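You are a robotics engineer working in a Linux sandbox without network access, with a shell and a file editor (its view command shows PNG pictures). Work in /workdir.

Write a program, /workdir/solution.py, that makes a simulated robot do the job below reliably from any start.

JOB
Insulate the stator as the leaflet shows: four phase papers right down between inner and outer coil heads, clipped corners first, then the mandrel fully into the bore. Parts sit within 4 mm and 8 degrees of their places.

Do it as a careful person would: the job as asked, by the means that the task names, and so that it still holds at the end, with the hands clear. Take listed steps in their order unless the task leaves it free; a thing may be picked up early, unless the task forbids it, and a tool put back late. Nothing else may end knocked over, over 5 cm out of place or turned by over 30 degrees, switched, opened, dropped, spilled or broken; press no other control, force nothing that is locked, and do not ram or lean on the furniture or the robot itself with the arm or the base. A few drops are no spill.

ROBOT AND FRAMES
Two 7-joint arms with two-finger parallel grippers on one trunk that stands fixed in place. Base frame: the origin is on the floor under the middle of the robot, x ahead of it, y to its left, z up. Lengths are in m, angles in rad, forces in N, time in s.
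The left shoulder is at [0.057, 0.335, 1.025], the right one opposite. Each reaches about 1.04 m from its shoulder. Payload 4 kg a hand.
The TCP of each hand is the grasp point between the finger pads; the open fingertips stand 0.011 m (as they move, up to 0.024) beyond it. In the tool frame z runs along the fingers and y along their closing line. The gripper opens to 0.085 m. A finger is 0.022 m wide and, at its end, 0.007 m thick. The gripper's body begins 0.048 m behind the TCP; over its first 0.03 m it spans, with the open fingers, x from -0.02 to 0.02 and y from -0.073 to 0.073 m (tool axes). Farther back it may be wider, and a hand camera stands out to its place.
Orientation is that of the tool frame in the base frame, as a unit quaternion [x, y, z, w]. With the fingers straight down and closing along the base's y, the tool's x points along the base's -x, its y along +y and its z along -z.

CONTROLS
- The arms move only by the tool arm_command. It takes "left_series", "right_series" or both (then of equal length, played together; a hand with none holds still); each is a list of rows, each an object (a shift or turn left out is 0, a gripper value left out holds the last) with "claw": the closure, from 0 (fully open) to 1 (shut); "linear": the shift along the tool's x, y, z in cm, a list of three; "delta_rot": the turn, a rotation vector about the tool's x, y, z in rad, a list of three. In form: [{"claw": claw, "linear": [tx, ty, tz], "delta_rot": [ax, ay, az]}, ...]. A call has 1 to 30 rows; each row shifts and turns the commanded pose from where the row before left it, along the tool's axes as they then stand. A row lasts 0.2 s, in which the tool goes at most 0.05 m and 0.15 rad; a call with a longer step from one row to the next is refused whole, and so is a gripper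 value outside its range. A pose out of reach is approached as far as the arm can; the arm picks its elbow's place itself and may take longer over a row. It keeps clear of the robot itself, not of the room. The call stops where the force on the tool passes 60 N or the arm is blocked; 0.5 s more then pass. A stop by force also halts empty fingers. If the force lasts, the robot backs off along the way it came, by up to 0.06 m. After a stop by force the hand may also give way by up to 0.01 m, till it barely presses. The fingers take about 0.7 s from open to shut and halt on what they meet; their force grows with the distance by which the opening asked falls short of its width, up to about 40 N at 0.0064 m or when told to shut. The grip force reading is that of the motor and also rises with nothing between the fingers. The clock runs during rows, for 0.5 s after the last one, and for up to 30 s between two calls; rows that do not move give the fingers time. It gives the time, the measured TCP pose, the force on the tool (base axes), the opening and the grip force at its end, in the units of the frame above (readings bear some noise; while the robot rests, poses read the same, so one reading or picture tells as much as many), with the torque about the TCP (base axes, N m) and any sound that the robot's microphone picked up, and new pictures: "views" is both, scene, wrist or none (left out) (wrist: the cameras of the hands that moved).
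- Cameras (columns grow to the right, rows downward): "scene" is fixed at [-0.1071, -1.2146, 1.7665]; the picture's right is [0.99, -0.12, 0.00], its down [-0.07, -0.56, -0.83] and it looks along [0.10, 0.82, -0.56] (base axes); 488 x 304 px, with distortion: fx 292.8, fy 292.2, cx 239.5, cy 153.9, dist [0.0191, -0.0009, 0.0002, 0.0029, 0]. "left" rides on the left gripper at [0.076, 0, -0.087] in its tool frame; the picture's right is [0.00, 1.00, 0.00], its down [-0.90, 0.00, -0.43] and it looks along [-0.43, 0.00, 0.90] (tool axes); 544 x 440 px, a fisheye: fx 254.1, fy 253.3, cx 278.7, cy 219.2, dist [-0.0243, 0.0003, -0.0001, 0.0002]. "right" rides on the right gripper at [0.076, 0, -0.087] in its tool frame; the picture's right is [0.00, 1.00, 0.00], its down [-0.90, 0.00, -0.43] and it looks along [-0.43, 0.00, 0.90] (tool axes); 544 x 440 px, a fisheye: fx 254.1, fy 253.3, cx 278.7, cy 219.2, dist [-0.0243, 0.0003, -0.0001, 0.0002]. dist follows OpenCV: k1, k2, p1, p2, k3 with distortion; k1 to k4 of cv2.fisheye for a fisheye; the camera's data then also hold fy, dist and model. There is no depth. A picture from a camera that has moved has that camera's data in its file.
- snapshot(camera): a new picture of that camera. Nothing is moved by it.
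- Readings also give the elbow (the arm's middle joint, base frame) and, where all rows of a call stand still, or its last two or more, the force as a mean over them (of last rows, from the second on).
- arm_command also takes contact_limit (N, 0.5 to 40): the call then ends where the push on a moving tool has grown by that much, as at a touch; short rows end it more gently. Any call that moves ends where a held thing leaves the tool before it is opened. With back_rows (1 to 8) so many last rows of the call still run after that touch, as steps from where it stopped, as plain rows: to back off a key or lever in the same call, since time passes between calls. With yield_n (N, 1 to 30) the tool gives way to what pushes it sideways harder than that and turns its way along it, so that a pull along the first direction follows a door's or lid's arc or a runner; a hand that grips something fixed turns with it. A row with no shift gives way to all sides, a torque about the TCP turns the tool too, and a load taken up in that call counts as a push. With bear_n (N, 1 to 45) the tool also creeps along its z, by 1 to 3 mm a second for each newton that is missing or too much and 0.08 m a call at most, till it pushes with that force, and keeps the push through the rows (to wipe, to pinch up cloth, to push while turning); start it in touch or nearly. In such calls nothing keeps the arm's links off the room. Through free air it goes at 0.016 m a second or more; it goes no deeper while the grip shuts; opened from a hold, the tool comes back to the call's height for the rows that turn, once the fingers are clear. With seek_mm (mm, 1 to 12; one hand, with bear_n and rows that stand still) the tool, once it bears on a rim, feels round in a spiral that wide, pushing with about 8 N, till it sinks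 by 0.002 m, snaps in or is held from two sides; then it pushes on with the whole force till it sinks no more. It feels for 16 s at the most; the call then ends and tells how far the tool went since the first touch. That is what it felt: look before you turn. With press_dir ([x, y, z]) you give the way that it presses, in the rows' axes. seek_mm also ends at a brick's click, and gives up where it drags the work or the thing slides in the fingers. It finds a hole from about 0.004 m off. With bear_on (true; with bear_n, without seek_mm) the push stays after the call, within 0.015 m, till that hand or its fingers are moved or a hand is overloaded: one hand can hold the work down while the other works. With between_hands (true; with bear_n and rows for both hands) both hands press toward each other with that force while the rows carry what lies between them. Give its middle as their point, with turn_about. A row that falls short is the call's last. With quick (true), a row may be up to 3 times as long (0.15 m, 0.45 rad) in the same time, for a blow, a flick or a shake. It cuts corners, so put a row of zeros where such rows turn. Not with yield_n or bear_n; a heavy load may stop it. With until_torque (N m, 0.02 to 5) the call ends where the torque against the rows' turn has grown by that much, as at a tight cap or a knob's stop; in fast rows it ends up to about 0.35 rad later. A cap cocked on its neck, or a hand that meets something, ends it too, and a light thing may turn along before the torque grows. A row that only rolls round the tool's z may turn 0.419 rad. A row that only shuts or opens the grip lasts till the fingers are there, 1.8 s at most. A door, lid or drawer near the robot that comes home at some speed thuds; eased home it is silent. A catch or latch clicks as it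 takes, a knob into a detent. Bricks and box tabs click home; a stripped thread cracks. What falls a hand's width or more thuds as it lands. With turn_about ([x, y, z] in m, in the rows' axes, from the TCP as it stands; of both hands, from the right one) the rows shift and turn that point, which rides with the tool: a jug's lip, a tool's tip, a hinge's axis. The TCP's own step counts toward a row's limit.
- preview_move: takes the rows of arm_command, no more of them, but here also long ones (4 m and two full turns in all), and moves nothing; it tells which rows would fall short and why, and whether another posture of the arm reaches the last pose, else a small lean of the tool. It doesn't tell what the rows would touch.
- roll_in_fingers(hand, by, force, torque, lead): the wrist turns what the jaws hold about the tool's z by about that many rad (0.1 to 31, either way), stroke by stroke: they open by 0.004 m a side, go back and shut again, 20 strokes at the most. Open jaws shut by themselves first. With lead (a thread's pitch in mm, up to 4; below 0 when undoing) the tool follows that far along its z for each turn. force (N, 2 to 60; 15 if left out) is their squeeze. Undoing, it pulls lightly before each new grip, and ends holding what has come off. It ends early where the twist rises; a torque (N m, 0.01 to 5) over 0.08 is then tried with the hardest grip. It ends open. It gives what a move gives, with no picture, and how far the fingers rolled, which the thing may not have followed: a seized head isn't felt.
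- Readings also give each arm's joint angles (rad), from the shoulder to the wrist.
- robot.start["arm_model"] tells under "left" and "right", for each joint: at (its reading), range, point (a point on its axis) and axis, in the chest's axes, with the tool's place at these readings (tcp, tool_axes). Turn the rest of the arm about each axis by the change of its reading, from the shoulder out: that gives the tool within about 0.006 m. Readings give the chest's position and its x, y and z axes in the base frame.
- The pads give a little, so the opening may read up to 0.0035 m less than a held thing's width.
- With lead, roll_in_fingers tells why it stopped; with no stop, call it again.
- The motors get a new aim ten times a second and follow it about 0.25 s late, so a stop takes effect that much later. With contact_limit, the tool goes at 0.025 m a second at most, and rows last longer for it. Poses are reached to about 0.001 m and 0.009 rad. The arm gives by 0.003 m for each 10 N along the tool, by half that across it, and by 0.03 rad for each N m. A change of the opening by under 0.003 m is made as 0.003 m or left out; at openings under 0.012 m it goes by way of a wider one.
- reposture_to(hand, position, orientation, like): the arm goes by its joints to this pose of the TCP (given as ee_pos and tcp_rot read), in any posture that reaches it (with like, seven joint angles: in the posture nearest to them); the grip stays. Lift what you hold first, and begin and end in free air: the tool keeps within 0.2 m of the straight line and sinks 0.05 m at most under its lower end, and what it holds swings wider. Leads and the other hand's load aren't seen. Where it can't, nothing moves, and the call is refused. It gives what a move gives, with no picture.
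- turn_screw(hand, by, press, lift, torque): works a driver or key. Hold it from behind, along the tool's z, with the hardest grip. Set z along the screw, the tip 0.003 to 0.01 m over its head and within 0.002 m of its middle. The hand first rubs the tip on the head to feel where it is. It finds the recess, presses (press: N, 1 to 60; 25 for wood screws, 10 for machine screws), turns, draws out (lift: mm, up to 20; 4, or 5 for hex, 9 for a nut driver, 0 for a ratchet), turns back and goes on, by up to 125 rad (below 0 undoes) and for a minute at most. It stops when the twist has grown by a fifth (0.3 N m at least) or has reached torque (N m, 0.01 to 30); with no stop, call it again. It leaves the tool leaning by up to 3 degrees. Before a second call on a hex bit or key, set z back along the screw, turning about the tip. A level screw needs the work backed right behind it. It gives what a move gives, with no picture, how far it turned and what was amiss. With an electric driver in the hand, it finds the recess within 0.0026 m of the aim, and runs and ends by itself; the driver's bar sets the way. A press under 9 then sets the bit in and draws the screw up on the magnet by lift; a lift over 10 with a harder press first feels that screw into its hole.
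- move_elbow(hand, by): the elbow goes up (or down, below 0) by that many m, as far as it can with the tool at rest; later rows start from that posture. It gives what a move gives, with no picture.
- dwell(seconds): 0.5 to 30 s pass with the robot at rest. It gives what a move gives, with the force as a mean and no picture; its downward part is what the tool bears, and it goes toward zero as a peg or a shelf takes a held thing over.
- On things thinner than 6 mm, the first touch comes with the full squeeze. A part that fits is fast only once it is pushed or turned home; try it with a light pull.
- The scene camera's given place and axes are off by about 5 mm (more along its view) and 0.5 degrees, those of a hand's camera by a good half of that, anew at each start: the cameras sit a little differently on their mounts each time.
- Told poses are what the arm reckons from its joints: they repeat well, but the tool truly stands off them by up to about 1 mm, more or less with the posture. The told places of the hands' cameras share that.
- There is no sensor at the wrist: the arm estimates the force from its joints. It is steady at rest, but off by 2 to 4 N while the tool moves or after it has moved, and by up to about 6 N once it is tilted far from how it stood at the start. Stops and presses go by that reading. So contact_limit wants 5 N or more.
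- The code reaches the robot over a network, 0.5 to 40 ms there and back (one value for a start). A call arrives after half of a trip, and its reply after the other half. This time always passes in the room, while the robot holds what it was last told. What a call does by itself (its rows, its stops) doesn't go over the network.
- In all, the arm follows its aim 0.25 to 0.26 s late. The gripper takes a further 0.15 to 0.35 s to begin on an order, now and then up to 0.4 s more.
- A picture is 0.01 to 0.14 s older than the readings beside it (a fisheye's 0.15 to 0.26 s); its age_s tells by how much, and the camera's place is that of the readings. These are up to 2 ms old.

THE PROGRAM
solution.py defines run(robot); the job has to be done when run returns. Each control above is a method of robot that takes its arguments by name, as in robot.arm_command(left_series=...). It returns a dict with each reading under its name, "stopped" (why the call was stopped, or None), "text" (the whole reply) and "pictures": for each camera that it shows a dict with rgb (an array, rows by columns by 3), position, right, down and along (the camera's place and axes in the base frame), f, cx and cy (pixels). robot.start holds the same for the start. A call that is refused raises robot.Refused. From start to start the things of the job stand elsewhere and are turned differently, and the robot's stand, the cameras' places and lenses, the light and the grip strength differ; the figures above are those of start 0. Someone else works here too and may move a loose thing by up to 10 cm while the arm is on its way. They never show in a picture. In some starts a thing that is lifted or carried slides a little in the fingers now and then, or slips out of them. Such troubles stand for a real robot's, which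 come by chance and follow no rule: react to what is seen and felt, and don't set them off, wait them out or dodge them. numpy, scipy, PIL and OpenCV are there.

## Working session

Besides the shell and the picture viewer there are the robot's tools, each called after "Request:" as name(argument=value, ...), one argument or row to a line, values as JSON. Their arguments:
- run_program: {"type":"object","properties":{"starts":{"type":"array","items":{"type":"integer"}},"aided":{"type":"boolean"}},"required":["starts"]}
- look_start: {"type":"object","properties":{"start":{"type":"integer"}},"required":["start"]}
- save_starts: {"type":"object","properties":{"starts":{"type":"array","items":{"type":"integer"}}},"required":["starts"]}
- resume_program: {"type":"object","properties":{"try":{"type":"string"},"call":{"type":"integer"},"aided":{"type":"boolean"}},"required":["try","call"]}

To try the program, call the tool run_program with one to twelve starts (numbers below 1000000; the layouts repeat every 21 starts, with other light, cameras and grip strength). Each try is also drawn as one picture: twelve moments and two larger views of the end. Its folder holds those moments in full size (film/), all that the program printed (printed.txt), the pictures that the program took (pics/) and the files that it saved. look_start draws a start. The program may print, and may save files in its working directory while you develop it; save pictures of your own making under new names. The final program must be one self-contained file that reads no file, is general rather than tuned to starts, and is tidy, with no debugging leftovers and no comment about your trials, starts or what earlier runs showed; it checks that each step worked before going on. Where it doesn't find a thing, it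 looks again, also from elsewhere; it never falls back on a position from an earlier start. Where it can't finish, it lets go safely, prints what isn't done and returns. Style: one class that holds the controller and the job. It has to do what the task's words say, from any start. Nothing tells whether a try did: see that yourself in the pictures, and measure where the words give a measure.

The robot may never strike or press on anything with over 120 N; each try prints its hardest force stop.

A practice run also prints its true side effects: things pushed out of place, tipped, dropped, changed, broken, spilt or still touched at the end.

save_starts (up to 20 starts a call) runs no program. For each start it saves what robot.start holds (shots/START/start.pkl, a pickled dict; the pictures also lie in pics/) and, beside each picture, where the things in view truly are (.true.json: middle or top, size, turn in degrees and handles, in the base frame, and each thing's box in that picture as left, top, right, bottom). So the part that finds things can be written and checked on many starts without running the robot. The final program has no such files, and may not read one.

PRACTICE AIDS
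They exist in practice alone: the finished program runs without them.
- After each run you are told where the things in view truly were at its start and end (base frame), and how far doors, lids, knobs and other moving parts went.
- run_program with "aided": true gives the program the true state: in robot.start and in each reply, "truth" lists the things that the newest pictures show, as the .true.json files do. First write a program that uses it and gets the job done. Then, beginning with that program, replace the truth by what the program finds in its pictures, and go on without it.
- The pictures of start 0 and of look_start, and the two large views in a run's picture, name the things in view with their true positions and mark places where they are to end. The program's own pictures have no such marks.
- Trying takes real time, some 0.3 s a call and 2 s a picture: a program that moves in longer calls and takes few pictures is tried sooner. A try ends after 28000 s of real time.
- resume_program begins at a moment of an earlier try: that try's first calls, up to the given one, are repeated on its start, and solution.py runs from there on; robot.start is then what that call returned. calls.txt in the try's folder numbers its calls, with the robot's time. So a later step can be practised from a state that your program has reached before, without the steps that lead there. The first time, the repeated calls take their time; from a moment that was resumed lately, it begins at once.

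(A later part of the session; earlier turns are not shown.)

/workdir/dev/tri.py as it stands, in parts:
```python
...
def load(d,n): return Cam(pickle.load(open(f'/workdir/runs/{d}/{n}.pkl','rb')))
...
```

```bash
cd /workdir; cat dev/wrap.py dev/x_stray.py dev/x_par.py dev/evs.sh dev/lg.sh build.sh; ls runs | tail -12
```

```text
# ======================= development wrapper (not part of the final program) =======================
import pickle, traceback
np.set_printoptions(suppress=True, linewidth=200, precision=4, legacy="1.25")


LOG = open('log.txt', 'w')


class Recorder:
    def __init__(s, robot):
        s._r = robot; s.start = robot.start; s.Refused = robot.Refused; s.log = [('start', {}, s.pack(robot.start))]; s.truth = robot.start.get('truth', [])
    def pack(s, r):
        r = dict(r); r['pictures'] = {k: dict(p, rgb=cv2.imencode('.jpg', p['rgb'], [cv2.IMWRITE_JPEG_QUALITY, 97, cv2.IMWRITE_JPEG_SAMPLING_FACTOR, 0x111111])[1].tobytes()) for k, p in r.get('pictures', {}).items() if k != 'scene'}
        return r
    def __getattr__(s, name):
        def call(**kw):
            r = getattr(s._r, name)(**kw); s.log.append((name, kw, s.pack(r))); s.truth = r.get('truth', s.truth)
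            return r
        return call


class Dev(StatorJob):
    count = 0
    def say(s, *a): print('%3d %6.1f' % (len(s.robot.log) - 1, s.state['time_s']), *a, file=LOG, flush=True)
    def play(s, hand, path, **o):
        ok = super().play(hand, path, **o); here = s.pose(hand)
        if not ok or o or len(path) > 8:
            s.say('play', hand, len(path), o or '', 'ok' if ok else 'NOT', path[-1][:3, 3].round(3), 'err', ((here - path[-1])[:3, 3] * 1000).round(1), round(s.apart(here, path[-1])[1], 3), s.state[hand + '_ft_force'], s.state[hand + '_width'],
                  np.round(s.posture(hand, path[-1]), 2), np.round(s.state[hand + '_joint angles'], 1), (s.state['stopped'] or '')[:150])
        return ok
    def open_to(s, hand, w):
        super().open_to(hand, w)
        if w == 0: s.say('shut', s.state[hand + '_width'], s.state[hand + '_grasp_force'], s.state[hand + '_ft_force'], s.state['stopped'] or '')
    def measure_stator(s, view, *a):
        ok = super().measure_stator(view, *a)
        s.say('stator', 'ok' if ok else 'BAD', s.belief[:2], round(np.degrees(s.belief[2]), 2), 'cam', (s.belief[3:].reshape(2, 6)[HANDS.index(view.hand)] * 1000).round(1), 'drift', (view.drift * 1000).round(1))
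        return ok
    def spot(s, view, mask, height, template, *a, **k):
        r = super().spot(view, mask, height, template, *a, **k)
        s.say('spot', template.__name__, [(round(float(a), 2), b[:2, 3].round(3).tolist()) for a, b in r if a > 0.3])
        return r
    def match(s, views, mix, pieces, pose, pivot, spread, *a):
        f = super().match(views, mix, pieces, pose, pivot, spread, *a)
        if getattr(s, 'quiet', False): s.last.append(f.likeness); return f
        name, mid = {PAPER_MIX: ('curved', (0.0467, 0, 0.018)), WOOD_MIX: ('holder', (0, 0, 0.752)), CREAM_MIX: ('mandrel', (0, 0, 0.0535))}[mix]
        c = s.placed(f.pose, mid); d = inv(pivot) @ f.pose @ inv(pose) @ pivot
        T = sorted((t for t in s.robot.truth if name in t['name']), key=lambda t: norm(c - t['centre']))
        yaw = np.degrees(np.arctan2(f.pose[1, 0], f.pose[0, 0]))
        if f.likeness > 0.55 or pose[2, 3] > 0.76 or name == 'mandrel': s.say('match', name, c, 'yaw %.1f tilt %.1f' % (yaw, np.degrees(np.arccos(min(1, f.pose[2, 2])))), 'c %d l %.2f' % (f.contrast, f.likeness), 'moved', (d[:3, 3] * 1000).round(1), np.degrees(s.turn_of(d)).round(1),
              *(('TRUE-est', ((T[0]['centre'] - c) * 1000).round(1), T[0]['yaw'], T[0]['tilt']) if T else ()))
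        s.fits += [(v.call, s.project(v, s.placed(f.pose, pieces)).astype(np.float32)) for v in views if f.likeness > 0.5]
        return f
    def faulty_gap(s, gaps):
        r = super().faulty_gap(gaps); s.say('NOTE inspect failed' if r else 'INSPECT', r or list(gaps), len(s.papers)); return r
    def unwind(s, hand, tool):
        j = s.state[hand + '_joint angles']; super().unwind(hand, tool)
        s.say('unwind' if tool[2, 3] > 1.1 else 'NOTE unwind', hand, tool[:3, 3].round(2), np.round(s.posture(hand, tool), 1), np.round(j, 1), '->', np.round(s.state[hand + '_joint angles'], 1), np.round(s.apart(tool, s.pose(hand)), 3))
    def inspect_bore(s):
        r = super().inspect_bore(); s.say('INSPECT' if r else 'NOTE inspect failed', 'bore'); return r
    def view_of(s, hand, p):
        v = super().view_of(hand, p); v.call = (len(s.robot.log) - 1, hand); return v
    def plan_paper(s, gap):
        r = super().plan_paper(gap); g = r[2]
        s.say('PLAN', gap, r[0], r[1], 'lean %.0f at %.0f' % (np.degrees(np.arccos(-g[2, 2])), np.degrees(np.arctan2(g[1, 3], g[0, 3]))))
        return r
    def plan_scoop(s, paper, grips, tips):
        r = super().plan_scoop(paper, grips, tips); g = r[2]
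        if len(tips) > 1:
            s.say('NOTE stray', (paper @ PAPER_MIDDLE)[:3, 3], 'up', paper[2, :3].round(2), 'yaw %.0f' % np.degrees(np.arctan2(paper[1, 2], paper[0, 2])))
            s.cases = getattr(s, 'cases', []) + [(paper, s.holder, s.mandrel, s.belief.copy(), 'left')]
            if r[1]: s.say('NOTE scoop %.1f' % r[0], r[1], 'tip', (s.placed(g, (0, 0, FINGER_TIP)) * 1000).round(), 'dir', g[:3, 2].round(1), 'serve %.0f' % s.serving_cost(r[1], g, 'left'), 'z', r[3][1][:3, 2].round(1), 'push', ((r[3][3] - r[3][1])[:3, 3] * 1000).round())
        return r
    def regard_held_paper(s, hand, grip):
        g, d = super().regard_held_paper(hand, grip); e = (inv(g) @ PAPER_MIDDLE - inv(grip) @ PAPER_MIDDLE)[:3, 3]
        if norm(e) > 0.003: s.say('NOTE grip off', (1000 * e).round(), 'lean %.0f tip %.1f' % (np.degrees(np.arccos(-g[2, 2])), 1000 * s.fingertip_height(g)))
        return g, d
    def nudge(s, paper):
        super().nudge(paper); s.say('NOTE nudged to', s.strays[0])

    def lay_down(s, *a):
        super().lay_down(*a); s.say('NOTE laid', s.strays[:1])
    def match_stray(s, views, place):
        s.quiet = True; s.last = []; r = super().match_stray(views, place); s.quiet = False
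        s.say('stray fit', place, np.round(s.last[-4:], 2))
        if r is not None:
            c = (r @ PAPER_MIDDLE)[:3, 3]; T = sorted((t for t in s.robot.truth if 'curved' in t['name']), key=lambda t: norm(c - t['centre']))
            if T: s.say('   TRUE-est', ((T[0]['centre'] - c) * 1000).round(1), T[0]['tilt'])
            s.fits += [(v.call, s.project(v, s.placed(r, s.paper_pieces())).astype(np.float32)) for v in views]
        return r
    def plan_mandrel(s):
        r = super().plan_mandrel(); s.say('PLAN mandrel', r[0], 'lean %.0f' % np.degrees(np.arccos(-r[1][2, 2]))); return r


def verdict(job, rec):
    T = {}
    for t in rec.truth: T.setdefault(t['name'], []).append(t)
    P = [t for t in rec.truth if 'curved' in t['name']]; out = []
    near = np.round(job.belief[:2], 2) - job.belief[:2]; shift = np.r_[near * (norm(near) < 0.003), 0]
    for gap in GAPS:
        c = job.placed(job.seat(gap), (0.0467, 0, 0.018)) + shift
        out.append(round(1000 * min([norm(c - t['centre']) for t in P] + [0.099]), 1))
    M = [t for t in rec.truth if 'mandrel' in t['name']]
    return 'ERR %s %s' % (out, round(1000 * norm(np.r_[job.belief[:2], 0.8695] + shift - M[0]['centre']), 1) if M else '?')


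def run(robot):
    rec = Recorder(robot); job = Dev(rec); job.fits = []
    try:
        job.run()
    except Exception:
        print(traceback.format_exc())
    print(verdict(job, rec), 'todo', job.todo, 'time', job.state['time_s'], 'calls', len(rec.log))
    pickle.dump(dict(log=rec.log, fits=job.fits, belief=job.belief, cases=getattr(job, 'cases', [])), open('record.pkl', 'wb'))

def run(robot):
    rec = Recorder(robot); job = s = Dev(rec); job.fits = []
    rng = np.random.default_rng(int(abs(robot.start['pictures']['left']['rgb'].astype(float).sum())) + SEED); out = []
    try:
        s.find_stator()
        for gap in list(GAPS)[:3]: s.insulate(gap)
        if not s.papers: s.find_papers()
        for k in range(COUNT):
            taken = None
            for _ in range(3):
                if k: s.papers = [s.seat('left')]
                elif not s.papers: s.find_papers()
                if not s.papers: s.insulate('left'); s.papers = [s.seat('left')]
                if 'left' not in s.todo: s.todo.insert(0, 'left')
                taken = s.take_paper('left')
                if taken: break
            hand, grip = taken; s.lift(hand, 0.04)
            if not s.holds_paper(hand): continue
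            slot = s.holder @ s.frame((rng.choice(HOLDER_SLOTS) + 0.048, 0, 0)); share = rng.uniform(0.05, 0.75)
            at = (1 - share) * slot[:2, 3] + share * (s.seat('left') @ PAPER_MIDDLE)[:2, 3]
            tools = [s.upright(*at, 0.935, a) @ inv(PAPER_MIDDLE) @ grip for a in rng.uniform(0, 7, 30)]
            tool = next((t for t in tools if s.strain(hand, t) < 3), tools[0])
            s.fly(hand, tool); s.say('NOTE ---- DROP', k, at)
            s.state = rec.arm_command(**{hand + '_series': [dict(claw=0.9, linear=rng.normal(0, 0.4, 3).tolist(), delta_rot=rng.normal(0, 0.03, 3).tolist())] * 5}); s.aim[hand] = s.pose(hand)
            s.papers = []; s.strays = []; t0 = s.state['time_s']
            if 'left' not in s.todo: s.todo.insert(0, 'left')
            try: s.insulate('left')
            except RuntimeError as e: out.append('FAIL ' + str(e)); break
            out.append('ok %ds %s' % (s.state['time_s'] - t0, verdict(s, rec).split()[4][:-1])); s.say('NOTE', out[-1])
        if 'left' not in s.todo: s.review_papers(); out.append(verdict(s, rec))
    except Exception:
        print(traceback.format_exc()[-400:])
    print(out)
    pickle.dump(dict(log=rec.log, fits=job.fits, belief=job.belief, cases=getattr(job, 'cases', [])), open('record.pkl', 'wb'))
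SEED, COUNT = 2, 5
#!/bin/sh
python3 /workdir/dev/ev.py "$@" | grep -v plans | sed -E "s/ +/ /g; s/ \[[^]]*\] \[[^]]*\] (stopped|$)/ \1/; s/\{'contact_limit': ([0-9]+)\}/cl\1/; s/stopped in row ([0-9]+) \([a-z]+ hand\): the/r\1/; s/NOTE //; s/^ ([0-9]+) [0-9.]+/\1/; s/ z \[.*push.*//; s/force on the tool changed.*/touch/; s/; the commanded.*//" | cut -c1-${W:-170}
#!/bin/sh
# lg.sh run from to : compact log lines
awk -v a=$2 -v b=$3 '$1>=a && $1<=b' /workdir/runs/$1/log.txt | sed -E "s/ +/ /g; s/ \[[^]]*\] \[[^]]*\] (stopped|$)/ \1/; s/\{'contact_limit': ([0-9]+)\}/cl\1/; s/stopped in row ([0-9]+) \([a-z]+ hand\): the/r\1/" | cut -c1-${4:-170}
#!/bin/sh
# build.sh [dev [extra]] : join the parts into solution.py
cd /workdir; cat src/a_head.py src/b_motion.py src/c_vision.py src/d_job.py > solution.py
[ "$1" = dev ] && cat dev/wrap.py $2 >> solution.py
python3 -m py_compile solution.py; python3 -m pyflakes solution.py 2>/dev/null; wc -l solution.py
029_start3
030_start2
030_start4
030_start5
030_start6
031_start4
031_start5
032_start15
032_start4
032_start7
032_start8
032_start9
```

```bash
cd /workdir; cat dev/ev.py; W=200 dev/evs.sh 032_start8 | head -90
```

```text
"""ev.py runs... : the unusual events of tries"""
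import sys,re,glob
for d in sorted(sum((glob.glob(f'/workdir/runs/{a}*') for a in sys.argv[1:]),[])):
    print('==',d.split('/')[-1],open(d+'/printed.txt').read().strip()[-400:])
    try: L=open(d+'/log.txt').read().splitlines()
    except OSError: continue
    print('   plans:',' | '.join(l.split('PLAN ')[1] for l in L if 'PLAN' in l))
    for l in L:
        if ('NOT' in l and not re.search(r"contact_limit.*err \[ *\S+ +\S+ +[0-6]\.\d*\s*\].*force on the tool changed",l)) or 'BAD' in l or 'NOTE' in l: print('  ',l[:330])
== 032_start8 Traceback (most recent call last):
 File "solution.py", line 1432, in run
 for gap in list(GAPS)[:3]: s.insulate(gap)
 ~~~~~~~~~~^^^^^
 File "solution.py", line 1194, in insulate
 raise RuntimeError(f"no paper could be put into the {gap} gap")
RuntimeError: no paper could be put into the near gap

[]
40 play left 12 NOT [0.717 0.041 0.96 ] err [-31.3 164.1 -3.3] 0.09 [0.3, -1.5, -1.6] 0.0 r6 held thing left the tool
53 inspect failed far 0
89 play left 15 cl6 NOT [0.717 0.041 0.894] err [1. 1.6 8.8] 0.007 [0.4, 2.1, -1.7] 0.0022 r13 touch
136 play left 35 NOT [0.621 0.031 0.96 ] err [-9.6 79.1 -0.7] 1.506 [0.2, -0.7, 0.1] 0.0 r22 held thing left the tool
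149 inspect failed near 0
182 inspect failed near 0
215 inspect failed near 0
248 inspect failed near 0
281 inspect failed near 0
314 inspect failed near 0
347 inspect failed near 0
380 inspect failed near 0
413 inspect failed near 0
446 inspect failed near 0
479 inspect failed near 0
512 inspect failed near 0
545 inspect failed near 0
573 unwind left [0.63 0.19 1. ] [ 0.6 1.1 -1.5] [-0.6 1.1 -1.5 1.3 0.8 1.2 0.6] -> [-0. 0.6 0. 1.3 -0.6 1.1 1.5] [0.001 0.005]
580 inspect failed near 0
613 inspect failed near 0
```

```bash
cd /workdir; dev/lg.sh 032_start8 136 190 200; python3 - <<'E'
import sys; sys.path.insert(0,'dev')
import pickle,numpy as np
r=pickle.load(open('runs/032_start8/record.pkl','rb'))
for i in (0,60,150,160,170):
    for j in range(i,i+10):
        t=r['log'][j][2].get('truth')
        if t: print(j,[(x['name'][:8],np.round(x['centre'],3).tolist(),x.get('tilt')) for x in t if 'curved' in x['name'] or 'holder' in x['name']]); break
E
```

```text
136 209.7 play left 35 NOT [0.621 0.031 0.96 ] err [-9.6 79.1 -0.7] 1.506 [0.2, -0.7, 0.1] 0.0 r22 held thing left the tool; the commanded pose is now the measured one
138 214.0 play left 9 ok [ 0.519 -0.033 0.946] err [0.7 0.5 0.1] 0.006 [0.6, -1.2, -2.0] 0.02 
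141 215.8 stator ok [0.6695 0.0289] 0.05 cam [ 3.7 -0.4 1.4 -3.5 -1. 0. ] drift [ 0.1 0.1 -0.1]
141 215.8 match curved [0.6228 0.0294 0.864 ] yaw 179.6 tilt 0.0 c 0 l 0.03 moved [-0.1 -0.1 0. ] [ 0. 0. -0.5] TRUE-est [ 49.2 -45.4 0. ] -89.0 0
141 215.8 match curved [0.6228 0.0294 0.872 ] yaw 179.4 tilt 0.0 c 1 l 0.04 moved [-0. 0.1 0. ] [ 0. 0. -0.7] TRUE-est [ 49.2 -45.4 -8. ] -89.0 0
141 215.8 match curved [0.6228 0.0289 0.88 ] yaw 179.9 tilt 0.0 c 2 l 0.08 moved [-0.1 0.1 0. ] [ 0. 0. -0.2] TRUE-est [ 49.2 -44.9 -16. ] -89.0 0
142 220.3 play left 19 ok [0.629 0.186 0.946] err [-0.7 0. 0.1] 0.003 [0.9, -1.7, 1.0] 0.02 
145 222.0 stator ok [0.6695 0.029 ] 0.05 cam [ 3.6 -0.5 1.4 -3.7 -0.8 0.2] drift [-0.1 -0.4 0. ]
145 222.0 match curved [0.6229 0.0293 0.864 ] yaw 179.7 tilt 0.0 c 0 l 0.02 moved [-0. -0.1 0. ] [ 0. 0. -0.3] TRUE-est [ 49.1 -45.3 0. ] -89.0 0
145 222.0 match curved [0.6229 0.0295 0.872 ] yaw 179.2 tilt 0.0 c 1 l 0.04 moved [-0.1 0.1 0. ] [ 0. 0. -0.8] TRUE-est [ 49.1 -45.5 -8. ] -89.0 0
145 222.0 match curved [0.6229 0.0289 0.88 ] yaw 179.8 tilt 0.0 c 2 l 0.08 moved [-0.1 0.2 0. ] [ 0. 0. -0.2] TRUE-est [ 49.1 -44.9 -16. ] -89.0 0
146 225.7 play left 11 ok [0.538 0.095 0.963] err [-0.4 0.5 -1. ] 0.008 [-2.7, -0.3, 0.2] 0.02 
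149 227.4 stator ok [0.6695 0.029 ] 0.05 cam [ 3.6 -0.6 1.4 -3.9 -0.8 0.2] drift [ 0.1 -0.1 0. ]
149 227.4 match curved [0.6229 0.0293 0.864 ] yaw 179.7 tilt 0.0 c 0 l 0.02 moved [-0.1 -0.1 0. ] [ 0. 0. -0.3] TRUE-est [ 49.1 -45.3 0. ] -89.0 0
149 227.4 match curved [0.6229 0.0294 0.872 ] yaw 179.4 tilt 0.0 c 1 l 0.05 moved [-0. 0.1 0. ] [ 0. 0. -0.7] TRUE-est [ 49.1 -45.4 -8. ] -89.0 0
149 227.4 match curved [0.6229 0.029 0.88 ] yaw 179.7 tilt 0.0 c 2 l 0.08 moved [-0.1 0.2 0. ] [ 0. 0. -0.3] TRUE-est [ 49.1 -45. -16. ] -89.0 0
149 227.4 match curved [0.6221 0.0286 0.864 ] yaw -179.7 tilt 0.0 c 1 l 0.04 moved [0.7 0.1 0. ] [0. 0. 0.3] TRUE-est [ 49.9 -44.6 0. ] -89.0 0
149 227.4 match curved [0.6221 0.0282 0.872 ] yaw -179.3 tilt 0.0 c -5 l -0.12 moved [0.7 0.2 0. ] [0. 0. 0.6] TRUE-est [ 49.9 -44.2 -8. ] -89.0 0
149 227.4 match curved [0.6224 0.0281 0.88 ] yaw -179.3 tilt 0.0 c -11 l -0.26 moved [0.4 0.3 0. ] [0. 0. 0.6] TRUE-est [ 49.6 -44.1 -16. ] -89.0 0
149 227.4 NOTE inspect failed near 0
153 231.2 spot board [(0.8, [0.614, 0.197]), (0.44, [0.534, 0.201]), (0.33, [0.706, -0.079])]
153 231.2 match holder [0.6137 0.1981 0.752 ] yaw -2.5 tilt 0.0 c 58 l 0.92 moved [0.1 1.1 0. ] [0. 0. 2.4] TRUE-est [0.3 0.9 0. ] -3.0 0
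153 231.2 match curved [0.5988 0.1982 0.77 ] yaw -1.9 tilt 0.0 c 13 l 0.70 moved [ 3.9 -0.5 0. ] [0. 0. 0.6] TRUE-est [60.2 -5.2 -3. ] -159.0 93
153 231.2 match curved [0.6403 0.196 0.77 ] yaw -2.8 tilt 0.0 c 48 l 0.68 moved [ 5.4 -0.9 0. ] [ 0. 0. -0.3] TRUE-est [18.7 -3. -3. ] -159.0 93
153 231.2 match curved [0.6683 0.1925 0.77 ] yaw -3.0 tilt 0.0 c 61 l 0.81 moved [-6.4 -3.3 0. ] [ 0. 0. -0.6] TRUE-est [-9.3 0.5 -3. ] -159.0 93
157 235.2 spot board [(0.65, [0.754, -0.231]), (0.62, [0.622, 0.193]), (0.47, [0.982, 0.053])]
157 235.2 match holder [0.6142 0.1982 0.752 ] yaw -2.3 tilt 0.0 c 43 l 0.83 moved [-7. 5.6 0. ] [ 0. 0. -5.8] TRUE-est [-0.2 0.8 0. ] -3.0 0
158 238.2 play left 9 ok [0.425 0.152 0.976] err [-0.5 -0.8 -0.8] 0.003 [-0.7, 0.6, -1.2] 0.02 
161 240.0 spot board [(0.8, [0.614, 0.197]), (0.38, [0.534, 0.201])]
161 240.0 match holder [0.6132 0.1975 0.752 ] yaw -2.6 tilt 0.0 c 56 l 0.90 moved [-0.3 0.5 0. ] [ 0. 0. -0.1] TRUE-est [0.8 1.5 0. ] -3.0 0
161 240.0 match curved [0.6388 0.1929 0.77 ] yaw -2.8 tilt 0.0 c 44 l 0.57 moved [ 4.6 -3.5 0. ] [ 0. 0. -0.3] TRUE-est [20.2 0.1 -3. ] -159.0 93
162 242.9 play left 9 ok [ 0.49 -0.088 0.954] err [ 0.3 0.3 -0.3] 0.006 [0.5, 0.6, -0.2] 0.02 
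165 244.7 spot board [(0.63, [0.942, 0.009]), (0.61, [0.602, 0.189]), (0.51, [0.766, -0.195])]
165 244.7 PLAN near left 0 lean 15 at 5
167 249.1 play left 11 ok [0.671 0.197 0.96 ] err [1.4 1. 0.4] 0.003 [1.3, -0.8, 0.3] 0.02 
171 257.0 play left 23 ok [ 0.519 -0.033 0.946] err [ 0.7 -1.1 0.1] 0.004 [0.3, 0.7, 0.2] 0.02 
174 258.7 stator ok [0.6695 0.029 ] 0.05 cam [ 3.6 -0.6 1.5 -3.9 -1. 0.2] drift [ 0. 0.1 -0.2]
174 258.7 match curved [0.6227 0.0292 0.864 ] yaw 179.9 tilt 0.0 c 1 l 0.04 moved [ 0.1 -0.1 0. ] [ 0. 0. -0.2] TRUE-est [ 49.3 -45.2 0. ] -89.0 0
174 258.7 match curved [0.6229 0.0291 0.872 ] yaw 179.8 tilt 0.0 c 2 l 0.09 moved [-0. 0.1 0. ] [ 0. 0. -0.2] TRUE-est [ 49.1 -45.1 -8. ] -89.0 0
174 258.7 match curved [0.6228 0.0284 0.88 ] yaw -179.5 tilt 0.0 c 2 l 0.09 moved [0. 0.1 0. ] [0. 0. 0.4] TRUE-est [ 49.2 -44.4 -16. ] -89.0 0
175 263.2 play left 19 ok [0.629 0.186 0.946] err [ 0.3 0.2 -0.3] 0.005 [-0.2, -0.6, -1.4] 0.02 
178 265.0 stator ok [0.6695 0.029 ] 0.05 cam [ 3.6 -0.6 1.5 -4.1 -0.8 0.2] drift [-0.1 -0.2 -0.1]
178 265.0 match curved [0.6227 0.0292 0.864 ] yaw 179.8 tilt 0.0 c 1 l 0.04 moved [ 0.1 -0.1 0. ] [ 0. 0. -0.2] TRUE-est [ 49.3 -45.2 0. ] -89.0 0
178 265.0 match curved [0.6229 0.0291 0.872 ] yaw 179.8 tilt 0.0 c 2 l 0.09 moved [-0. 0.1 0. ] [ 0. 0. -0.3] TRUE-est [ 49.1 -45.1 -8. ] -89.0 0
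178 265.0 match curved [0.6228 0.0283 0.88 ] yaw -179.4 tilt 0.0 c 3 l 0.10 moved [0. 0.2 0. ] [0. 0. 0.6] TRUE-est [ 49.2 -44.3 -16. ] -89.0 0
179 267.9 play left 11 ok [0.538 0.095 0.963] err [-0.2 -0.7 -0.4] 0.005 [-0.7, 0.6, -1.3] 0.02 
182 269.7 stator ok [0.6695 0.029 ] 0.06 cam [ 3.6 -0.7 1.5 -4.2 -0.9 0.2] drift [ 0.1 -0.1 -0. ]
182 269.7 match curved [0.6227 0.0291 0.864 ] yaw 179.9 tilt 0.0 c 1 l 0.03 moved [ 0.1 -0. 0. ] [ 0. 0. -0.2] TRUE-est [ 49.3 -45.1 0. ] -89.0 0
182 269.7 match curved [0.6229 0.029 0.872 ] yaw 179.9 tilt 0.0 c 2 l 0.09 moved [-0. 0.1 0. ] [ 0. 0. -0.2] TRUE-est [ 49.1 -45. -8. ] -89.0 0
182 269.7 match curved [0.6228 0.0284 0.88 ] yaw -179.5 tilt 0.0 c 3 l 0.10 moved [0. 0.1 0. ] [0. 0. 0.4] TRUE-est [ 49.2 -44.4 -16. ] -89.0 0
182 269.7 match curved [0.6221 0.0287 0.864 ] yaw -179.7 tilt 0.0 c 4 l 0.12 moved [0.7 0.1 0. ] [0. 0. 0.3] TRUE-est [ 49.9 -44.7 0. ] -89.0 0
182 269.7 match curved [0.6223 0.028 0.872 ] yaw -179.1 tilt 0.0 c -3 l -0.08 moved [0.6 0.3 0. ] [0. 0. 0.8] TRUE-est [ 49.7 -44. -8. ] -89.0 0
182 269.7 match curved [0.6223 0.0283 0.88 ] yaw -179.4 tilt 0.0 c -7 l -0.18 moved [0.6 0.2 0. ] [0. 0. 0.5] TRUE-est [ 49.7 -44.3 -16. ] -89.0 0
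182 269.7 NOTE inspect failed near 0
186 273.3 spot board [(0.81, [0.614, 0.197]), (0.41, [0.534, 0.201]), (0.36, [0.75, -0.043])]
186 273.3 match holder [0.6139 0.1984 0.752 ] yaw -2.4 tilt 0.0 c 59 l 0.92 moved [0.3 1.4 0. ] [0. 0. 0.1] TRUE-est [0.1 0.6 0. ] -3.0 0
186 273.3 match curved [0.5987 0.1985 0.77 ] yaw -1.6 tilt 0.0 c 12 l 0.69 moved [ 3.7 -0.4 0. ] [0. 0. 0.8] TRUE-est [60.3 -5.5 -3. ] -159.0 93
186 273.3 match curved [0.6401 0.1961 0.77 ] yaw -2.6 tilt 0.0 c 44 l 0.61 moved [ 5.1 -1.2 0. ] [ 0. 0. -0.2] TRUE-est [18.9 -3.1 -3. ] -159.0 93
186 273.3 match curved [0.6681 0.1926 0.77 ] yaw -3.2 tilt 0.0 c 62 l 0.82 moved [-6.7 -3.5 0. ] [ 0. 0. -0.8] TRUE-est [-9.1 0.4 -3. ] -159.0 93
190 277.1 spot board [(0.8, [0.614, 0.197]), (0.38, [0.534, 0.201])]
190 277.1 match holder [0.6132 0.1976 0.752 ] yaw -2.6 tilt 0.0 c 62 l 0.90 moved [-0.3 0.6 0. ] [ 0. 0. -0.2] TRUE-est [0.8 1.4 0. ] -3.0 0
190 277.1 match curved [0.6387 0.1926 0.77 ] yaw -2.8 tilt 0.0 c 49 l 0.59 moved [ 4.5 -3.9 0. ] [ 0. 0. -0.1] TRUE-est [20.3 0.4 -3. ] -159.0 93
0 [('curved p', [0.565, 0.206, 0.77], 0), ('curved p', [0.604, 0.202, 0.77], 0), ('curved p', [0.644, 0.199, 0.77], 0), ('curved p', [0.684, 0.195, 0.77], 0), ('phase pa', [0.623, 0.201, 0.752], 0)]
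60 [('curved p', [0.563, 0.206, 0.77], 0), ('curved p', [0.603, 0.202, 0.77], 0), ('curved p', [0.643, 0.199, 0.77], 0), ('curved p', [0.664, 0.194, 0.767], 90), ('phase pa', [0.621, 0.2, 0.752], 0)]
150 [('curved p', [0.672, -0.016, 0.864], 0), ('curved p', [0.581, 0.108, 0.746], 90), ('curved p', [0.717, 0.028, 0.864], 0), ('curved p', [0.659, 0.193, 0.767], 93), ('phase pa', [0.614, 0.199, 0.752], 0)]
160 [('curved p', [0.672, -0.016, 0.864], 0), ('curved p', [0.581, 0.108, 0.746], 90), ('curved p', [0.717, 0.028, 0.864], 0), ('curved p', [0.659, 0.193, 0.767], 93), ('phase pa', [0.614, 0.199, 0.752], 0)]
170 [('curved p', [0.672, -0.016, 0.864], 0), ('curved p', [0.581, 0.108, 0.746], 90), ('curved p', [0.717, 0.028, 0.864], 0), ('curved p', [0.659, 0.193, 0.767], 93), ('phase pa', [0.614, 0.199, 0.752], 0)]
```

```bash
cd /workdir; W=190 dev/evs.sh 032_start9 | head -80
```

```text
== 032_start9 ['ok 91s 0.3', 'ok 759s 1.0', 'ok 174s 0.9', 'ok 85s 1.1', 'ok 299s 0.9', 'ERR [0.3, 0.7, 0.7, 0.9] 254.8']
129 ---- DROP 0 [ 0.5279 -0.0163]
154 stray [ 0.5139 -0.0169 0.7623] up [0.88 0. 0.48] yaw -178
154 scoop 3.1 right tip [ 50. -10. 29.] dir [ 0. -0.3 -0.9] serve 0
174 grip off [0. 0. 4.] lean 32 tip 28.1
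188 ok 91s 0.3
201 ---- DROP 1 [ 0.6351 -0.0382]
213 unwind right [ 0.41 -0.21 1.03] [ 0.5 1.1 -0. ] [-0.7 0.5 -1.6 1.8 0.6 1.3 -0.6] -> [ 0.3 0.1 -0. 1.8 0. 1.1 0. ] [0. 0.003]
228 stray [ 0.6777 -0.0272 0.7562] up [ 0.94 0.35 -0.01] yaw 11
228 scoop 19.7 right tip [50. 10. 7.] dir [0. 0.3 0.9] serve 100
247 stray [ 0.6865 -0.0259 0.7562] up [ 0.94 0.35 -0. ] yaw 8
247 scoop 27.6 right tip [50. 10. 7.] dir [0. 0.3 0.9] serve 100
256 play right 5 NOT [ 0.678 -0.013 0.816] err [ 2. -2.5 -3.5] 0.004 [1.2, 1.8, 0.9] 0.0 r5 held thing left the tool
266 stray [ 0.6981 -0.0173 0.7549] up [0.95 0.24 0.21] yaw -29
266 scoop 28.7 right tip [ 45. -23. 4.] dir [-0.2 -0.6 0.8] serve 100
285 stray [ 0.7058 -0.0204 0.755 ] up [0.95 0.24 0.21] yaw -45
285 scoop 27.0 right tip [ 50. -10. 7.] dir [-0. -0.3 0.9] serve 100
298 laid [array([ 0.5006, -0.2606, 0.74 ])]
306 stray [ 0.5063 -0.2638 0.7448] up [-1. 0.01 0.03] yaw 145
306 scoop 2.8 left tip [45. 22. 26.] dir [ 0.3 -0.7 -0.6] serve 0
332 play left 47 NOT [ 0.632 -0.083 0.96 ] err [-136.7 -162.2 0.1] 2.498 [0.0, 4.6, -1.2] 0.0 r12 held thing left the tool
346 inspect failed left 0
372 stray [ 0.4822 -0.2647 0.7455] up [-1. -0.02 0.04] yaw 38
372 scoop 6.7 right tip [ 45. -25. 29.] dir [-0.1 -0.3 -0.9] serve 0
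391 stray [ 0.4787 -0.2632 0.7453] up [-1. 0.05 0.05] yaw 26
391 scoop 8.8 right tip [51. 5. 29.] dir [ 0.1 -0.3 -0.9] serve 0
410 stray [ 0.4761 -0.2657 0.7457] up [-1. 0.03 0.03] yaw 28
410 scoop 13.9 left tip [45. 22. 42.] dir [ 0.3 -0.7 0.6] serve 100
426 laid [array([ 0.5 , -0.1909, 0.74 ])]
436 stray [ 0.4992 -0.188 0.7441] up [-1. -0.01 0. ] yaw 31
436 scoop 14.3 right tip [ 48. -15. 34.] dir [0.4 0.9 0. ] serve 100
447 play right 32 NOT [ 0.492 -0.156 0.96 ] err [ 34.4 -44.4 -42.2] 2.317 [-1.7, 2.1, 0.4] 0.0 r5 held thing left the tool
449 laid []
473 stray [ 0.5178 -0.1943 0.7442] up [-1. 0.02 0.03] yaw 28
473 scoop 14.0 right tip [48. 15. 34.] dir [ 0.4 -0.9 0. ] serve 100
486 laid [array([ 0.5 , -0.1909, 0.74 ])]
494 stray [ 0.4998 -0.187 0.7444] up [-1. -0.01 0. ] yaw 37
494 scoop 14.3 right tip [ 48. -15. 20.] dir [0.4 0.9 0. ] serve 100
510 laid [array([ 0.5 , -0.1909, 0.74 ])]
519 stray [ 0.5014 -0.189 0.7443] up [-1. -0.01 -0.02] yaw 165
519 scoop 3.3 left tip [45. 22. 26.] dir [ 0.3 -0.7 -0.6] serve 0
532 play left 6 NOT [ 0.473 -0.203 0.823] err [ -0.1 -0.3 -12.8] 0.001 [-1.5, 4.7, -0.9] 0.0 r4 held thing left the tool
546 inspect failed left 0
572 stray [ 0.5 -0.1831 0.7447] up [-1. -0.02 0.01] yaw 152
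572 scoop 2.9 left tip [45. 22. 26.] dir [ 0.3 -0.7 -0.6] serve 0
605 ok 759s 1.0
618 ---- DROP 2 [ 0.5834 -0.0382]
647 stray [ 0.5929 -0.0131 0.7549] up [ 0.88 -0.26 0.4 ] yaw 69
647 scoop 15.6 left tip [50. 8. 32.] dir [-0. 0.6 -0.8] serve 162
665 laid [array([ 0.4997, -0.121 , 0.74 ])]
676 stray [ 0.5024 -0.1135 0.7438] up [-1. -0.03 -0.01] yaw 139
676 scoop 3.3 left tip [45. 22. 26.] dir [ 0.3 -0.7 -0.6] serve 0
709 ok 174s 0.9
724 ---- DROP 3 [ 0.5622 -0.0292]
751 stray [ 0.5644 -0.0338 0.7583] up [0.02 0.02 1. ] yaw -16
751 scoop 0.4 right tip [48. 15. 25.] dir [ 0. -0. -1.] serve 0
786 ok 85s 1.1
799 ---- DROP 4 [ 0.631 -0.03 ]
827 stray [0.6362 0.0771 0.7483] up [-0.91 -0.41 0. ] yaw -66
827 scoop 19.6 right tip [50. 8. 4.] dir [0. 0.6 0.8] serve 100
852 stray [0.6466 0.0706 0.746 ] up [-0.96 -0.28 -0. ] yaw -65
857 nudged to [0.6417 0.0673 0.748 ]
865 stray [0.6465 0.0709 0.7463] up [-0.96 -0.27 -0. ] yaw -66
871 nudged to [0.6571 0.0404 0.748 ]
879 stray [0.658 0.0662 0.7442] up [-1. 0. -0.01] yaw -51
879 scoop 14.9 left tip [45. 22. 16.] dir [ 0.3 -0.7 0.6] serve 100
889 play left 47 NOT [ 0.47 -0.169 0.96 ] err [ 99.1 133.9 -0.5] 2.41 [2.0, 0.8, -2.2] 0.0 r27 held thing left the tool
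891 laid []
918 stray [ 0.5904 -0.0349 0.7471] up [-0.93 0.36 -0.01] yaw -152
918 scoop 11.4 left tip [50. 7. 32.] dir [ 0.2 -0.6 -0.8] serve 0
942 grip off [-8. -2. 0.] lean 36 tip 31.2
958 ok 299s 0.9
```

```bash
cd /workdir; W=190 dev/evs.sh 032_start7 | awk '$1>=400 || NR==1' | head -70
```

```text
== 032_start7 ['ok 1029s 2.1', 'ok 302s 2.1', 'ok 368s 2.1', 'ok 238s 0.3', 'ERR [1.1, 2.1, 1.3, 0.3] 237.8']
403 unwind left [0.57 0.06 0.99] [0.6 1.2 1.6] [ 1.4 1.1 1.6 1.4 -0.8 1.3 -0.6] -> [ 0.7 0.6 -0.1 1.3 0.6 1.2 -1.6] [0. 0.003]
406 stray [0.6544 0.1052 0.7444] up [ 1. -0.02 -0. ] yaw -114
406 scoop 25.7 left tip [50. -8. 4.] dir [-0. -0.6 0.8] serve 100
419 play left 77 NOT [ 0.479 -0.206 0.96 ] err [48.2 88.1 0.3] 2.146 [-0.1, 1.3, -0.4] 0.0 r29 held thing left the tool
421 laid []
447 stray [ 0.5559 -0.1864 0.746 ] up [-1. -0.01 0.03] yaw 94
447 scoop 4.2 left tip [45. 22. 26.] dir [ 0.3 -0.7 -0.6] serve 0
453 unwind left [ 0.51 -0.15 1.01] [ 0.4 0.1 -1. ] [ 0.6 0.5 -0.4 1.9 -0.9 -0.2 -1.2] -> [ 0.3 0.5 -0.7 1.9 -1.2 -0.3 -0.8] [0. 0.003]
463 play left 56 NOT [ 0.632 -0.082 0.96 ] err [-24.7 -21.7 1.5] 1.354 [0.1, 0.3, -0.9] 0.0011 
464 unwind left [ 0.63 -0.08 1.01] [0.7 1.2 1.7] [ 1.3 0.8 0.8 1.3 -3. -0.8 -3. ] -> [ 1.3 0.8 0.8 1.3 -3. -0.8 -3. ] [0.032 1.354]
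470 grip off [-5. -1. -2.] lean 54 tip 18.1
471 play left 27 NOT [ 0.636 -0.08 0.917] err [-27.6 -22.1 91.4] 1.278 [1.1, -0.8, 0.2] 0.0011 
476 play left 26 NOT [ 0.636 -0.08 0.916] err [-28.5 -22.6 92. ] 1.282 [1.1, -0.8, 0.2] 0.0011 
481 play left 26 NOT [ 0.636 -0.08 0.916] err [-28.2 -22.3 91.8] 1.289 [1.1, -0.8, 0.2] 0.0011 
484 play left 65 cl6 NOT [ 0.636 -0.08 0.894] err [-23.5 -17.4 114.8] 1.275 [1.2, -1.1, -0.5] 0.0011 
485 play left 26 NOT [ 0.636 -0.08 0.916] err [-23.5 -17.4 92.1] 1.278 [1.3, -1.1, -0.6] 0.0011 
490 play left 26 NOT [ 0.636 -0.08 0.916] err [-23.3 -17.1 93.1] 1.287 [1.2, -1.1, -0.5] 0.0011 
495 play left 26 NOT [ 0.636 -0.08 0.915] err [-23.2 -17.2 93.6] 1.289 [1.1, -1.0, -0.5] 0.0011 
500 play left 26 NOT [ 0.636 -0.08 0.915] err [-22.9 -17.2 93.4] 1.291 [1.2, -1.0, -0.5] 0.0011 
503 play left 65 cl6 NOT [ 0.636 -0.08 0.895] err [-19.3 -11. 114.8] 1.277 [-0.4, -0.3, -0.1] 0.0011 
504 play left 26 NOT [ 0.636 -0.08 0.915] err [-19.4 -11.1 94. ] 1.277 [-0.4, -0.3, -0.2] 0.0011 
509 play left 26 NOT [ 0.635 -0.079 0.915] err [-18.8 -12.2 94. ] 1.283 [-0.5, -0.3, -0.1] 0.0011 
514 play left 26 NOT [ 0.635 -0.079 0.915] err [-19. -12.2 94.2] 1.283 [-0.5, -0.2, -0.2] 0.0011 
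519 play left 26 NOT [ 0.635 -0.079 0.915] err [-19.2 -12.3 94.2] 1.282 [-0.5, -0.2, -0.2] 0.0011 
522 play left 65 cl6 NOT [ 0.635 -0.079 0.895] err [-15.1 -7. 114.3] 1.266 [-0.1, -0.9, -0.2] 0.0011 
523 play left 26 NOT [ 0.635 -0.079 0.915] err [-15.1 -7.1 93.6] 1.266 [-0.1, -0.9, -0.2] 0.0011 
528 play left 26 NOT [ 0.635 -0.082 0.915] err [-15. -3.9 93.7] 1.271 [-0.1, -0.9, -0.2] 0.0011 
533 play left 26 NOT [ 0.635 -0.082 0.915] err [-15. -4.1 94.2] 1.271 [-0.1, -0.9, -0.2] 0.0011 
538 play left 26 NOT [ 0.635 -0.082 0.914] err [-15.1 -4.1 94.4] 1.273 [-0.1, -0.9, -0.3] 0.0011 
541 play left 64 cl6 NOT [ 0.635 -0.082 0.895] err [-11.5 1.3 114.7] 1.263 [0.5, -0.5, -0.1] 0.0011 
542 play left 26 NOT [ 0.635 -0.082 0.914] err [-11.6 1.4 94.5] 1.262 [0.4, -0.6, -0.1] 0.0011 
547 play left 26 NOT [ 0.635 -0.077 0.915] err [-11.5 -3.1 94.1] 1.263 [0.5, -0.5, -0.1] 0.0011 
552 play left 26 NOT [ 0.635 -0.077 0.915] err [-11.3 -3.2 94.3] 1.266 [0.5, -0.6, 0.0] 0.0011 
557 play left 26 NOT [ 0.635 -0.077 0.915] err [-11.1 -3.1 93.8] 1.266 [0.5, -0.6, 0.0] 0.0011 
560 play left 64 cl6 NOT [ 0.635 -0.077 0.895] err [ -6.9 2.6 114.4] 1.253 [0.3, -0.5, -2.0] 0.0011 
561 play left 26 NOT [ 0.635 -0.077 0.915] err [-7.3 2. 93.7] 1.253 [0.1, -0.7, -1.3] 0.0011 
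566 play left 25 NOT [ 0.635 -0.084 0.915] err [-7.4 8.2 93.7] 1.248 [0.1, -0.6, -1.4] 0.0011 
571 play left 25 NOT [ 0.635 -0.084 0.916] err [-7.6 8.2 93.3] 1.246 [0.1, -0.6, -1.3] 0.0011 
576 play left 25 NOT [ 0.635 -0.083 0.915] err [-7.7 8. 93.5] 1.243 [0.1, -0.7, -1.4] 0.0011 
579 play left 63 cl6 NOT [ 0.635 -0.083 0.895] err [ -4.4 14. 114.7] 1.233 [0.2, -0.2, -1.1] 0.0011 
580 play left 25 NOT [ 0.635 -0.083 0.915] err [-4.4 14. 93.6] 1.233 [0.2, -0.2, -1.0] 0.0011 
584 unwind left [ 0.47 -0.13 1.01] [ 0.6 1.3 -2.4] [ 1.3 0.7 0.1 1.2 -2.4 -1.3 -0.7] -> [ 1.3 0.7 0.1 1.2 -2.4 -1.3 -0.7] [0.001 0.007]
585 play left 8 NOT [ 0.47 -0.135 0.78 ] err [ 0.8 -0.4 -0.3] 0.004 [-0.1, -1.6, -2.0] 0.0 r8 held thing left the tool
587 laid []
590 unwind left [ 0.51 -0.15 1. ] [0.6 1.2 1.4] [ 0.9 0.8 -0.4 1. -2.3 -1.3 1.6] -> [ 0.8 0.8 -0.4 1. 0.8 1.3 -1.5] [0. 0.004]
601 inspect failed left 0
628 stray [ 0.4974 -0.1233 0.7443] up [-1. -0. 0.01] yaw 140
628 scoop 2.9 left tip [45. 22. 26.] dir [ 0.3 -0.7 -0.6] serve 0
645 play left 48 NOT [ 0.632 -0.082 0.96 ] err [-164.8 -42.3 -29.3] 1.939 [0.9, -0.9, -2.5] 0.0 r5 held thing left the tool
659 inspect failed left 0
685 stray [ 0.4803 -0.1205 0.7441] up [-1. 0.01 0.01] yaw 126
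685 scoop 3.9 left tip [45. 22. 26.] dir [ 0.3 -0.7 -0.6] serve 0
707 grip off [-4. 1. -2.] lean 59 tip 15.5
716 ok 1029s 2.1
728 play left 5 NOT [ 0.661 -0.072 0.934] err [-0.2 -0.3 0.2] 0.002 [0.4, -0.6, -1.8] 0.0 r5 held thing left the tool
740 unwind left [ 0.61 -0.02 1.02] [ 0.7 1.7 -1.6] [ 0.1 1.2 -1.5 0.5 0.9 1.8 1.2] -> [ 0.3 0.9 -0.2 0.6 -0.3 1.7 1.6] [0. 0.003]
741 ---- DROP 2 [ 0.6056 -0.0223]
768 stray [0.5864 0.0016 0.7529] up [0.9 0.14 0.42] yaw 129
774 nudged to [ 0.5619 -0.0231 0.748 ]
782 stray [ 0.5732 -0.0024 0.751 ] up [0.84 0.01 0.54] yaw 109
782 scoop 14.6 right tip [51. -5. 29.] dir [ 0.1 0.3 -0.9] serve 120
803 stray [ 0.5745 -0.012 0.7444] up [1. 0.02 0.01] yaw 111
813 nudged to [ 0.5448 -0.0337 0.748 ]
823 stray [ 0.5492 -0.0316 0.7445] up [ 1. 0. -0.01] yaw 110
823 scoop 19.8 left tip [50. 8. 4.] dir [0. 0.6 0.8] serve 100
840 laid [array([ 0.4999, -0.1195, 0.74 ])]
850 stray [ 0.5115 -0.1178 0.7453] up [-1. 0.01 0.03] yaw 178
850 scoop 2.7 left tip [45. 22. 26.] dir [ 0.3 -0.7 -0.6] serve 0
886 ok 302s 2.1
```

```bash
cd /workdir; for s in 4 15 7; do W=150 dev/evs.sh 032_start$s | grep -E "==|DROP|stray|scoop|nudged|laid|ok [0-9]+s|left the tool" | awk '$1<403 || $1>886 || '$s'!=7' | cut -c1-110; done
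```

```text
== 032_start4 ['ok 165s 2.1', 'ok 118s 2.2', 'ok 130s 1.3', 'ok 298s 0.3', 'ok 273s 1.9', 'ERR [1.3, 1.3, 0.3,
127 ---- DROP 0 [0.6714 0.1253]
152 stray [0.609 0.1374 0.7444] up [-1. 0.02 0. ] yaw -97
152 scoop 14.4 right tip [ 48. -15. 34.] dir [0.4 0.9 0. ] serve 100
182 laid [array([0.5507, 0.0289, 0.74 ])]
192 stray [0.5508 0.0347 0.7438] up [-1. 0.05 0.01] yaw -153
192 scoop 3.0 left tip [45. 22. 26.] dir [ 0.3 -0.7 -0.6] serve 0
222 ok 165s 2.1
235 ---- DROP 1 [0.7027 0.1188]
260 stray [0.7113 0.1102 0.7703] up [ 0.24 -0.01 0.97] yaw -58
260 scoop 6.7 left tip [ 45. -25. 29.] dir [-0.1 -0.3 -0.9] serve 0
279 stray [0.6986 0.1164 0.7557] up [-1. -0.06 -0. ] yaw 98
279 scoop 3.2 left tip [45. 22. 26.] dir [ 0.3 -0.7 -0.6] serve 0
307 ok 118s 2.2
320 ---- DROP 2 [0.6274 0.2131]
345 stray [0.6824 0.2806 0.7476] up [-0.92 0.39 -0.01] yaw 109
345 scoop 1.5 left tip [45. 22. 26.] dir [ 0.3 -0.7 -0.6] serve 0
364 stray [0.697 0.2859 0.7439] up [-1. -0.05 0.01] yaw 93
364 scoop 4.3 left tip [45. 22. 26.] dir [ 0.3 -0.7 -0.6] serve 0
393 ok 130s 1.3
407 ---- DROP 3 [0.7027 0.1222]
432 stray [0.703 0.1343 0.75 ] up [ 0.88 -0.02 0.48] yaw -80
438 nudged to [0.6738 0.1357 0.748 ]
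446 stray [0.6817 0.148 0.7482] up [ 0.93 -0.01 0.38] yaw -101
446 scoop 5.6 left tip [45. 22. 26.] dir [ 0.3 -0.7 -0.6] serve 0
465 stray [0.7198 0.1692 0.7442] up [ 1. -0.02 -0. ] yaw -122
465 scoop 17.8 left tip [50. -8. 4.] dir [-0. -0.6 0.8] serve 100
484 stray [0.7127 0.1591 0.7439] up [1. 0. 0.01] yaw -127
484 scoop 26.1 left tip [50. -8. 4.] dir [-0. -0.6 0.8] serve 100
497 laid [array([ 0.5507, -0.0409, 0.74 ])]
507 stray [ 0.5368 -0.0325 0.7453] up [ 0.98 0.17 -0.05] yaw 60
507 scoop 15.9 left tip [45. 25. 7.] dir [-0.1 0.3 0.9] serve 100
532 stray [ 0.536 -0.0306 0.7437] up [-1. -0.02 -0. ] yaw 67
532 scoop 6.0 left tip [45. 22. 26.] dir [ 0.3 -0.7 -0.6] serve 0
562 ok 298s 0.3
575 ---- DROP 4 [0.6711 0.1244]
600 stray [0.6657 0.1778 0.7472] up [-0.93 -0.37 -0.01] yaw -170
600 scoop 38.3 left tip [ 45. -22. 26.] dir [ 0.3 0.7 -0.6] serve 208
620 stray [0.6673 0.1731 0.7455] up [-0.96 -0.27 -0.01] yaw -170
626 nudged to [0.6357 0.159 0.748 ]
634 stray [0.6334 0.1554 0.7438] up [-1. -0.01 -0.01] yaw -154
634 scoop 11.1 left tip [45. 22. 26.] dir [ 0.3 -0.7 -0.6] serve 0
661 laid [array([0.5509, 0.0992, 0.74 ])]
682 stray [0.5526 0.094 0.7438] up [-1. 0.03 -0. ] yaw -162
682 scoop 2.8 left tip [45. 22. 26.] dir [ 0.3 -0.7 -0.6] serve 0
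711 ok 273s 1.9
== 032_start15 ['FAIL no paper was found']
120 ---- DROP 0 [ 0.6295 -0.4197]
== 032_start7 ['ok 1029s 2.1', 'ok 302s 2.1', 'ok 368s 2.1', 'ok 238s 0.3', 'ERR [1.1, 2.1, 1.3, 0.3] 237.8']
130 ---- DROP 0 [ 0.6168 -0.0044]
155 stray [0.6442 0.0427 0.7536] up [-0.86 0.01 -0.5 ] yaw 21
155 scoop 13.5 right tip [ 45. -25. 7.] dir [-0.1 -0.3 0.9] serve 100
165 play right 53 NOT [ 0.529 -0.134 0.96 ] err [ 82.9 124.4 0.5] 2.382 [-2.1, -3.4, -0.6] 0.0 r18 held thing 
167 laid []
191 stray [0.683 0.0496 0.745 ] up [ 1. -0.01 0. ] yaw -163
191 scoop 10.7 right tip [ 45. -23. 32.] dir [-0.2 -0.6 -0.8] serve 2
211 stray [0.6895 0.0513 0.7447] up [ 1. -0.01 0. ] yaw -155
211 scoop 18.8 right tip [ 45. -23. 32.] dir [-0.2 -0.6 -0.8] serve 2
230 stray [0.6958 0.0543 0.7448] up [ 1. -0.01 0.01] yaw -147
230 scoop 18.5 left tip [50. -8. 4.] dir [-0. -0.6 0.8] serve 100
264 stray [0.6868 0.0484 0.7448] up [ 1. -0.03 0.03] yaw -143
264 scoop 24.9 right tip [ 45. -23. 32.] dir [-0.2 -0.6 -0.8] serve 2
270 nudged to [0.6653 0.0741 0.748 ]
278 stray [0.6685 0.0801 0.7446] up [ 1. -0.03 0. ] yaw -143
278 scoop 11.0 right tip [ 45. -23. 32.] dir [-0.2 -0.6 -0.8] serve 2
301 stray [0.6731 0.0839 0.7445] up [ 1. -0.01 0.01] yaw -136
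301 scoop 17.8 left tip [50. -8. 4.] dir [-0. -0.6 0.8] serve 100
323 stray [0.6651 0.077 0.7445] up [ 1. -0.02 0. ] yaw -134
323 scoop 19.6 right tip [ 45. -23. 32.] dir [-0.2 -0.6 -0.8] serve 2
346 stray [0.6702 0.082 0.7448] up [ 1. -0.04 0.01] yaw -125
346 scoop 25.7 left tip [50. -8. 4.] dir [-0. -0.6 0.8] serve 100
352 nudged to [0.6489 0.106 0.748 ]
360 stray [0.6554 0.1089 0.7447] up [ 1. -0.03 0.01] yaw -125
360 scoop 12.3 right tip [ 45. -23. 32.] dir [-0.2 -0.6 -0.8] serve 2
383 stray [0.6592 0.1147 0.7444] up [ 1. -0. 0.] yaw -116
383 scoop 17.8 left tip [50. -8. 4.] dir [-0. -0.6 0.8] serve 100
900 ---- DROP 3 [0.5746 0.0029]
927 stray [ 0.6284 -0.0035 0.7468] up [-0.95 0.31 0.03] yaw -112
927 scoop 17.4 left tip [46. 19. 18.] dir [ 0.4 -0.9 0.3] serve 100
951 stray [ 0.6177 -0.0032 0.7455] up [-0.99 0.15 -0.02] yaw -103
951 scoop 25.4 left tip [45. 22. 16.] dir [ 0.3 -0.7 0.6] serve 100
975 stray [ 0.6073 -0.0055 0.7447] up [-1. 0.04 -0.02] yaw -93
975 scoop 15.0 left tip [ 46. -19. 24.] dir [ 0.4 0.9 -0.3] serve 100
991 laid [array([ 0.5 , -0.1194, 0.74 ])]
1002 stray [ 0.4998 -0.1133 0.7447] up [-1. 0. 0.03] yaw 169
1002 scoop 2.7 left tip [45. 22. 26.] dir [ 0.3 -0.7 -0.6] serve 0
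1058 stray [ 0.4904 -0.113 0.7448] up [-1. 0.03 0.03] yaw 159
1058 scoop 2.2 left tip [45. 22. 26.] dir [ 0.3 -0.7 -0.6] serve 0
1090 ok 368s 2.1
1103 ---- DROP 4 [ 0.6194 -0.0104]
1130 stray [ 0.6237 -0.0138 0.7494] up [ 0.9 -0.01 0.44] yaw -76
1130 scoop 12.8 left tip [50. 7. 32.] dir [ 0.2 -0.6 -0.8] serve 0
1156 stray [ 0.6214 -0.0086 0.7456] up [ 1. 0.01 -0.04] yaw -81
1164 nudged to [ 0.5881 -0.0254 0.748 ]
1174 stray [ 0.5868 -0.0203 0.7451] up [ 1. 0.01 -0. ] yaw -82
1183 nudged to [ 0.553 -0.0342 0.748 ]
1193 stray [ 0.554 -0.0322 0.7454] up [ 1. 0.01 -0.02] yaw -83
1193 scoop 6.0 left tip [50. -8. 32.] dir [ 0. -0.6 -0.8] serve 0
1228 ok 238s 0.3
```

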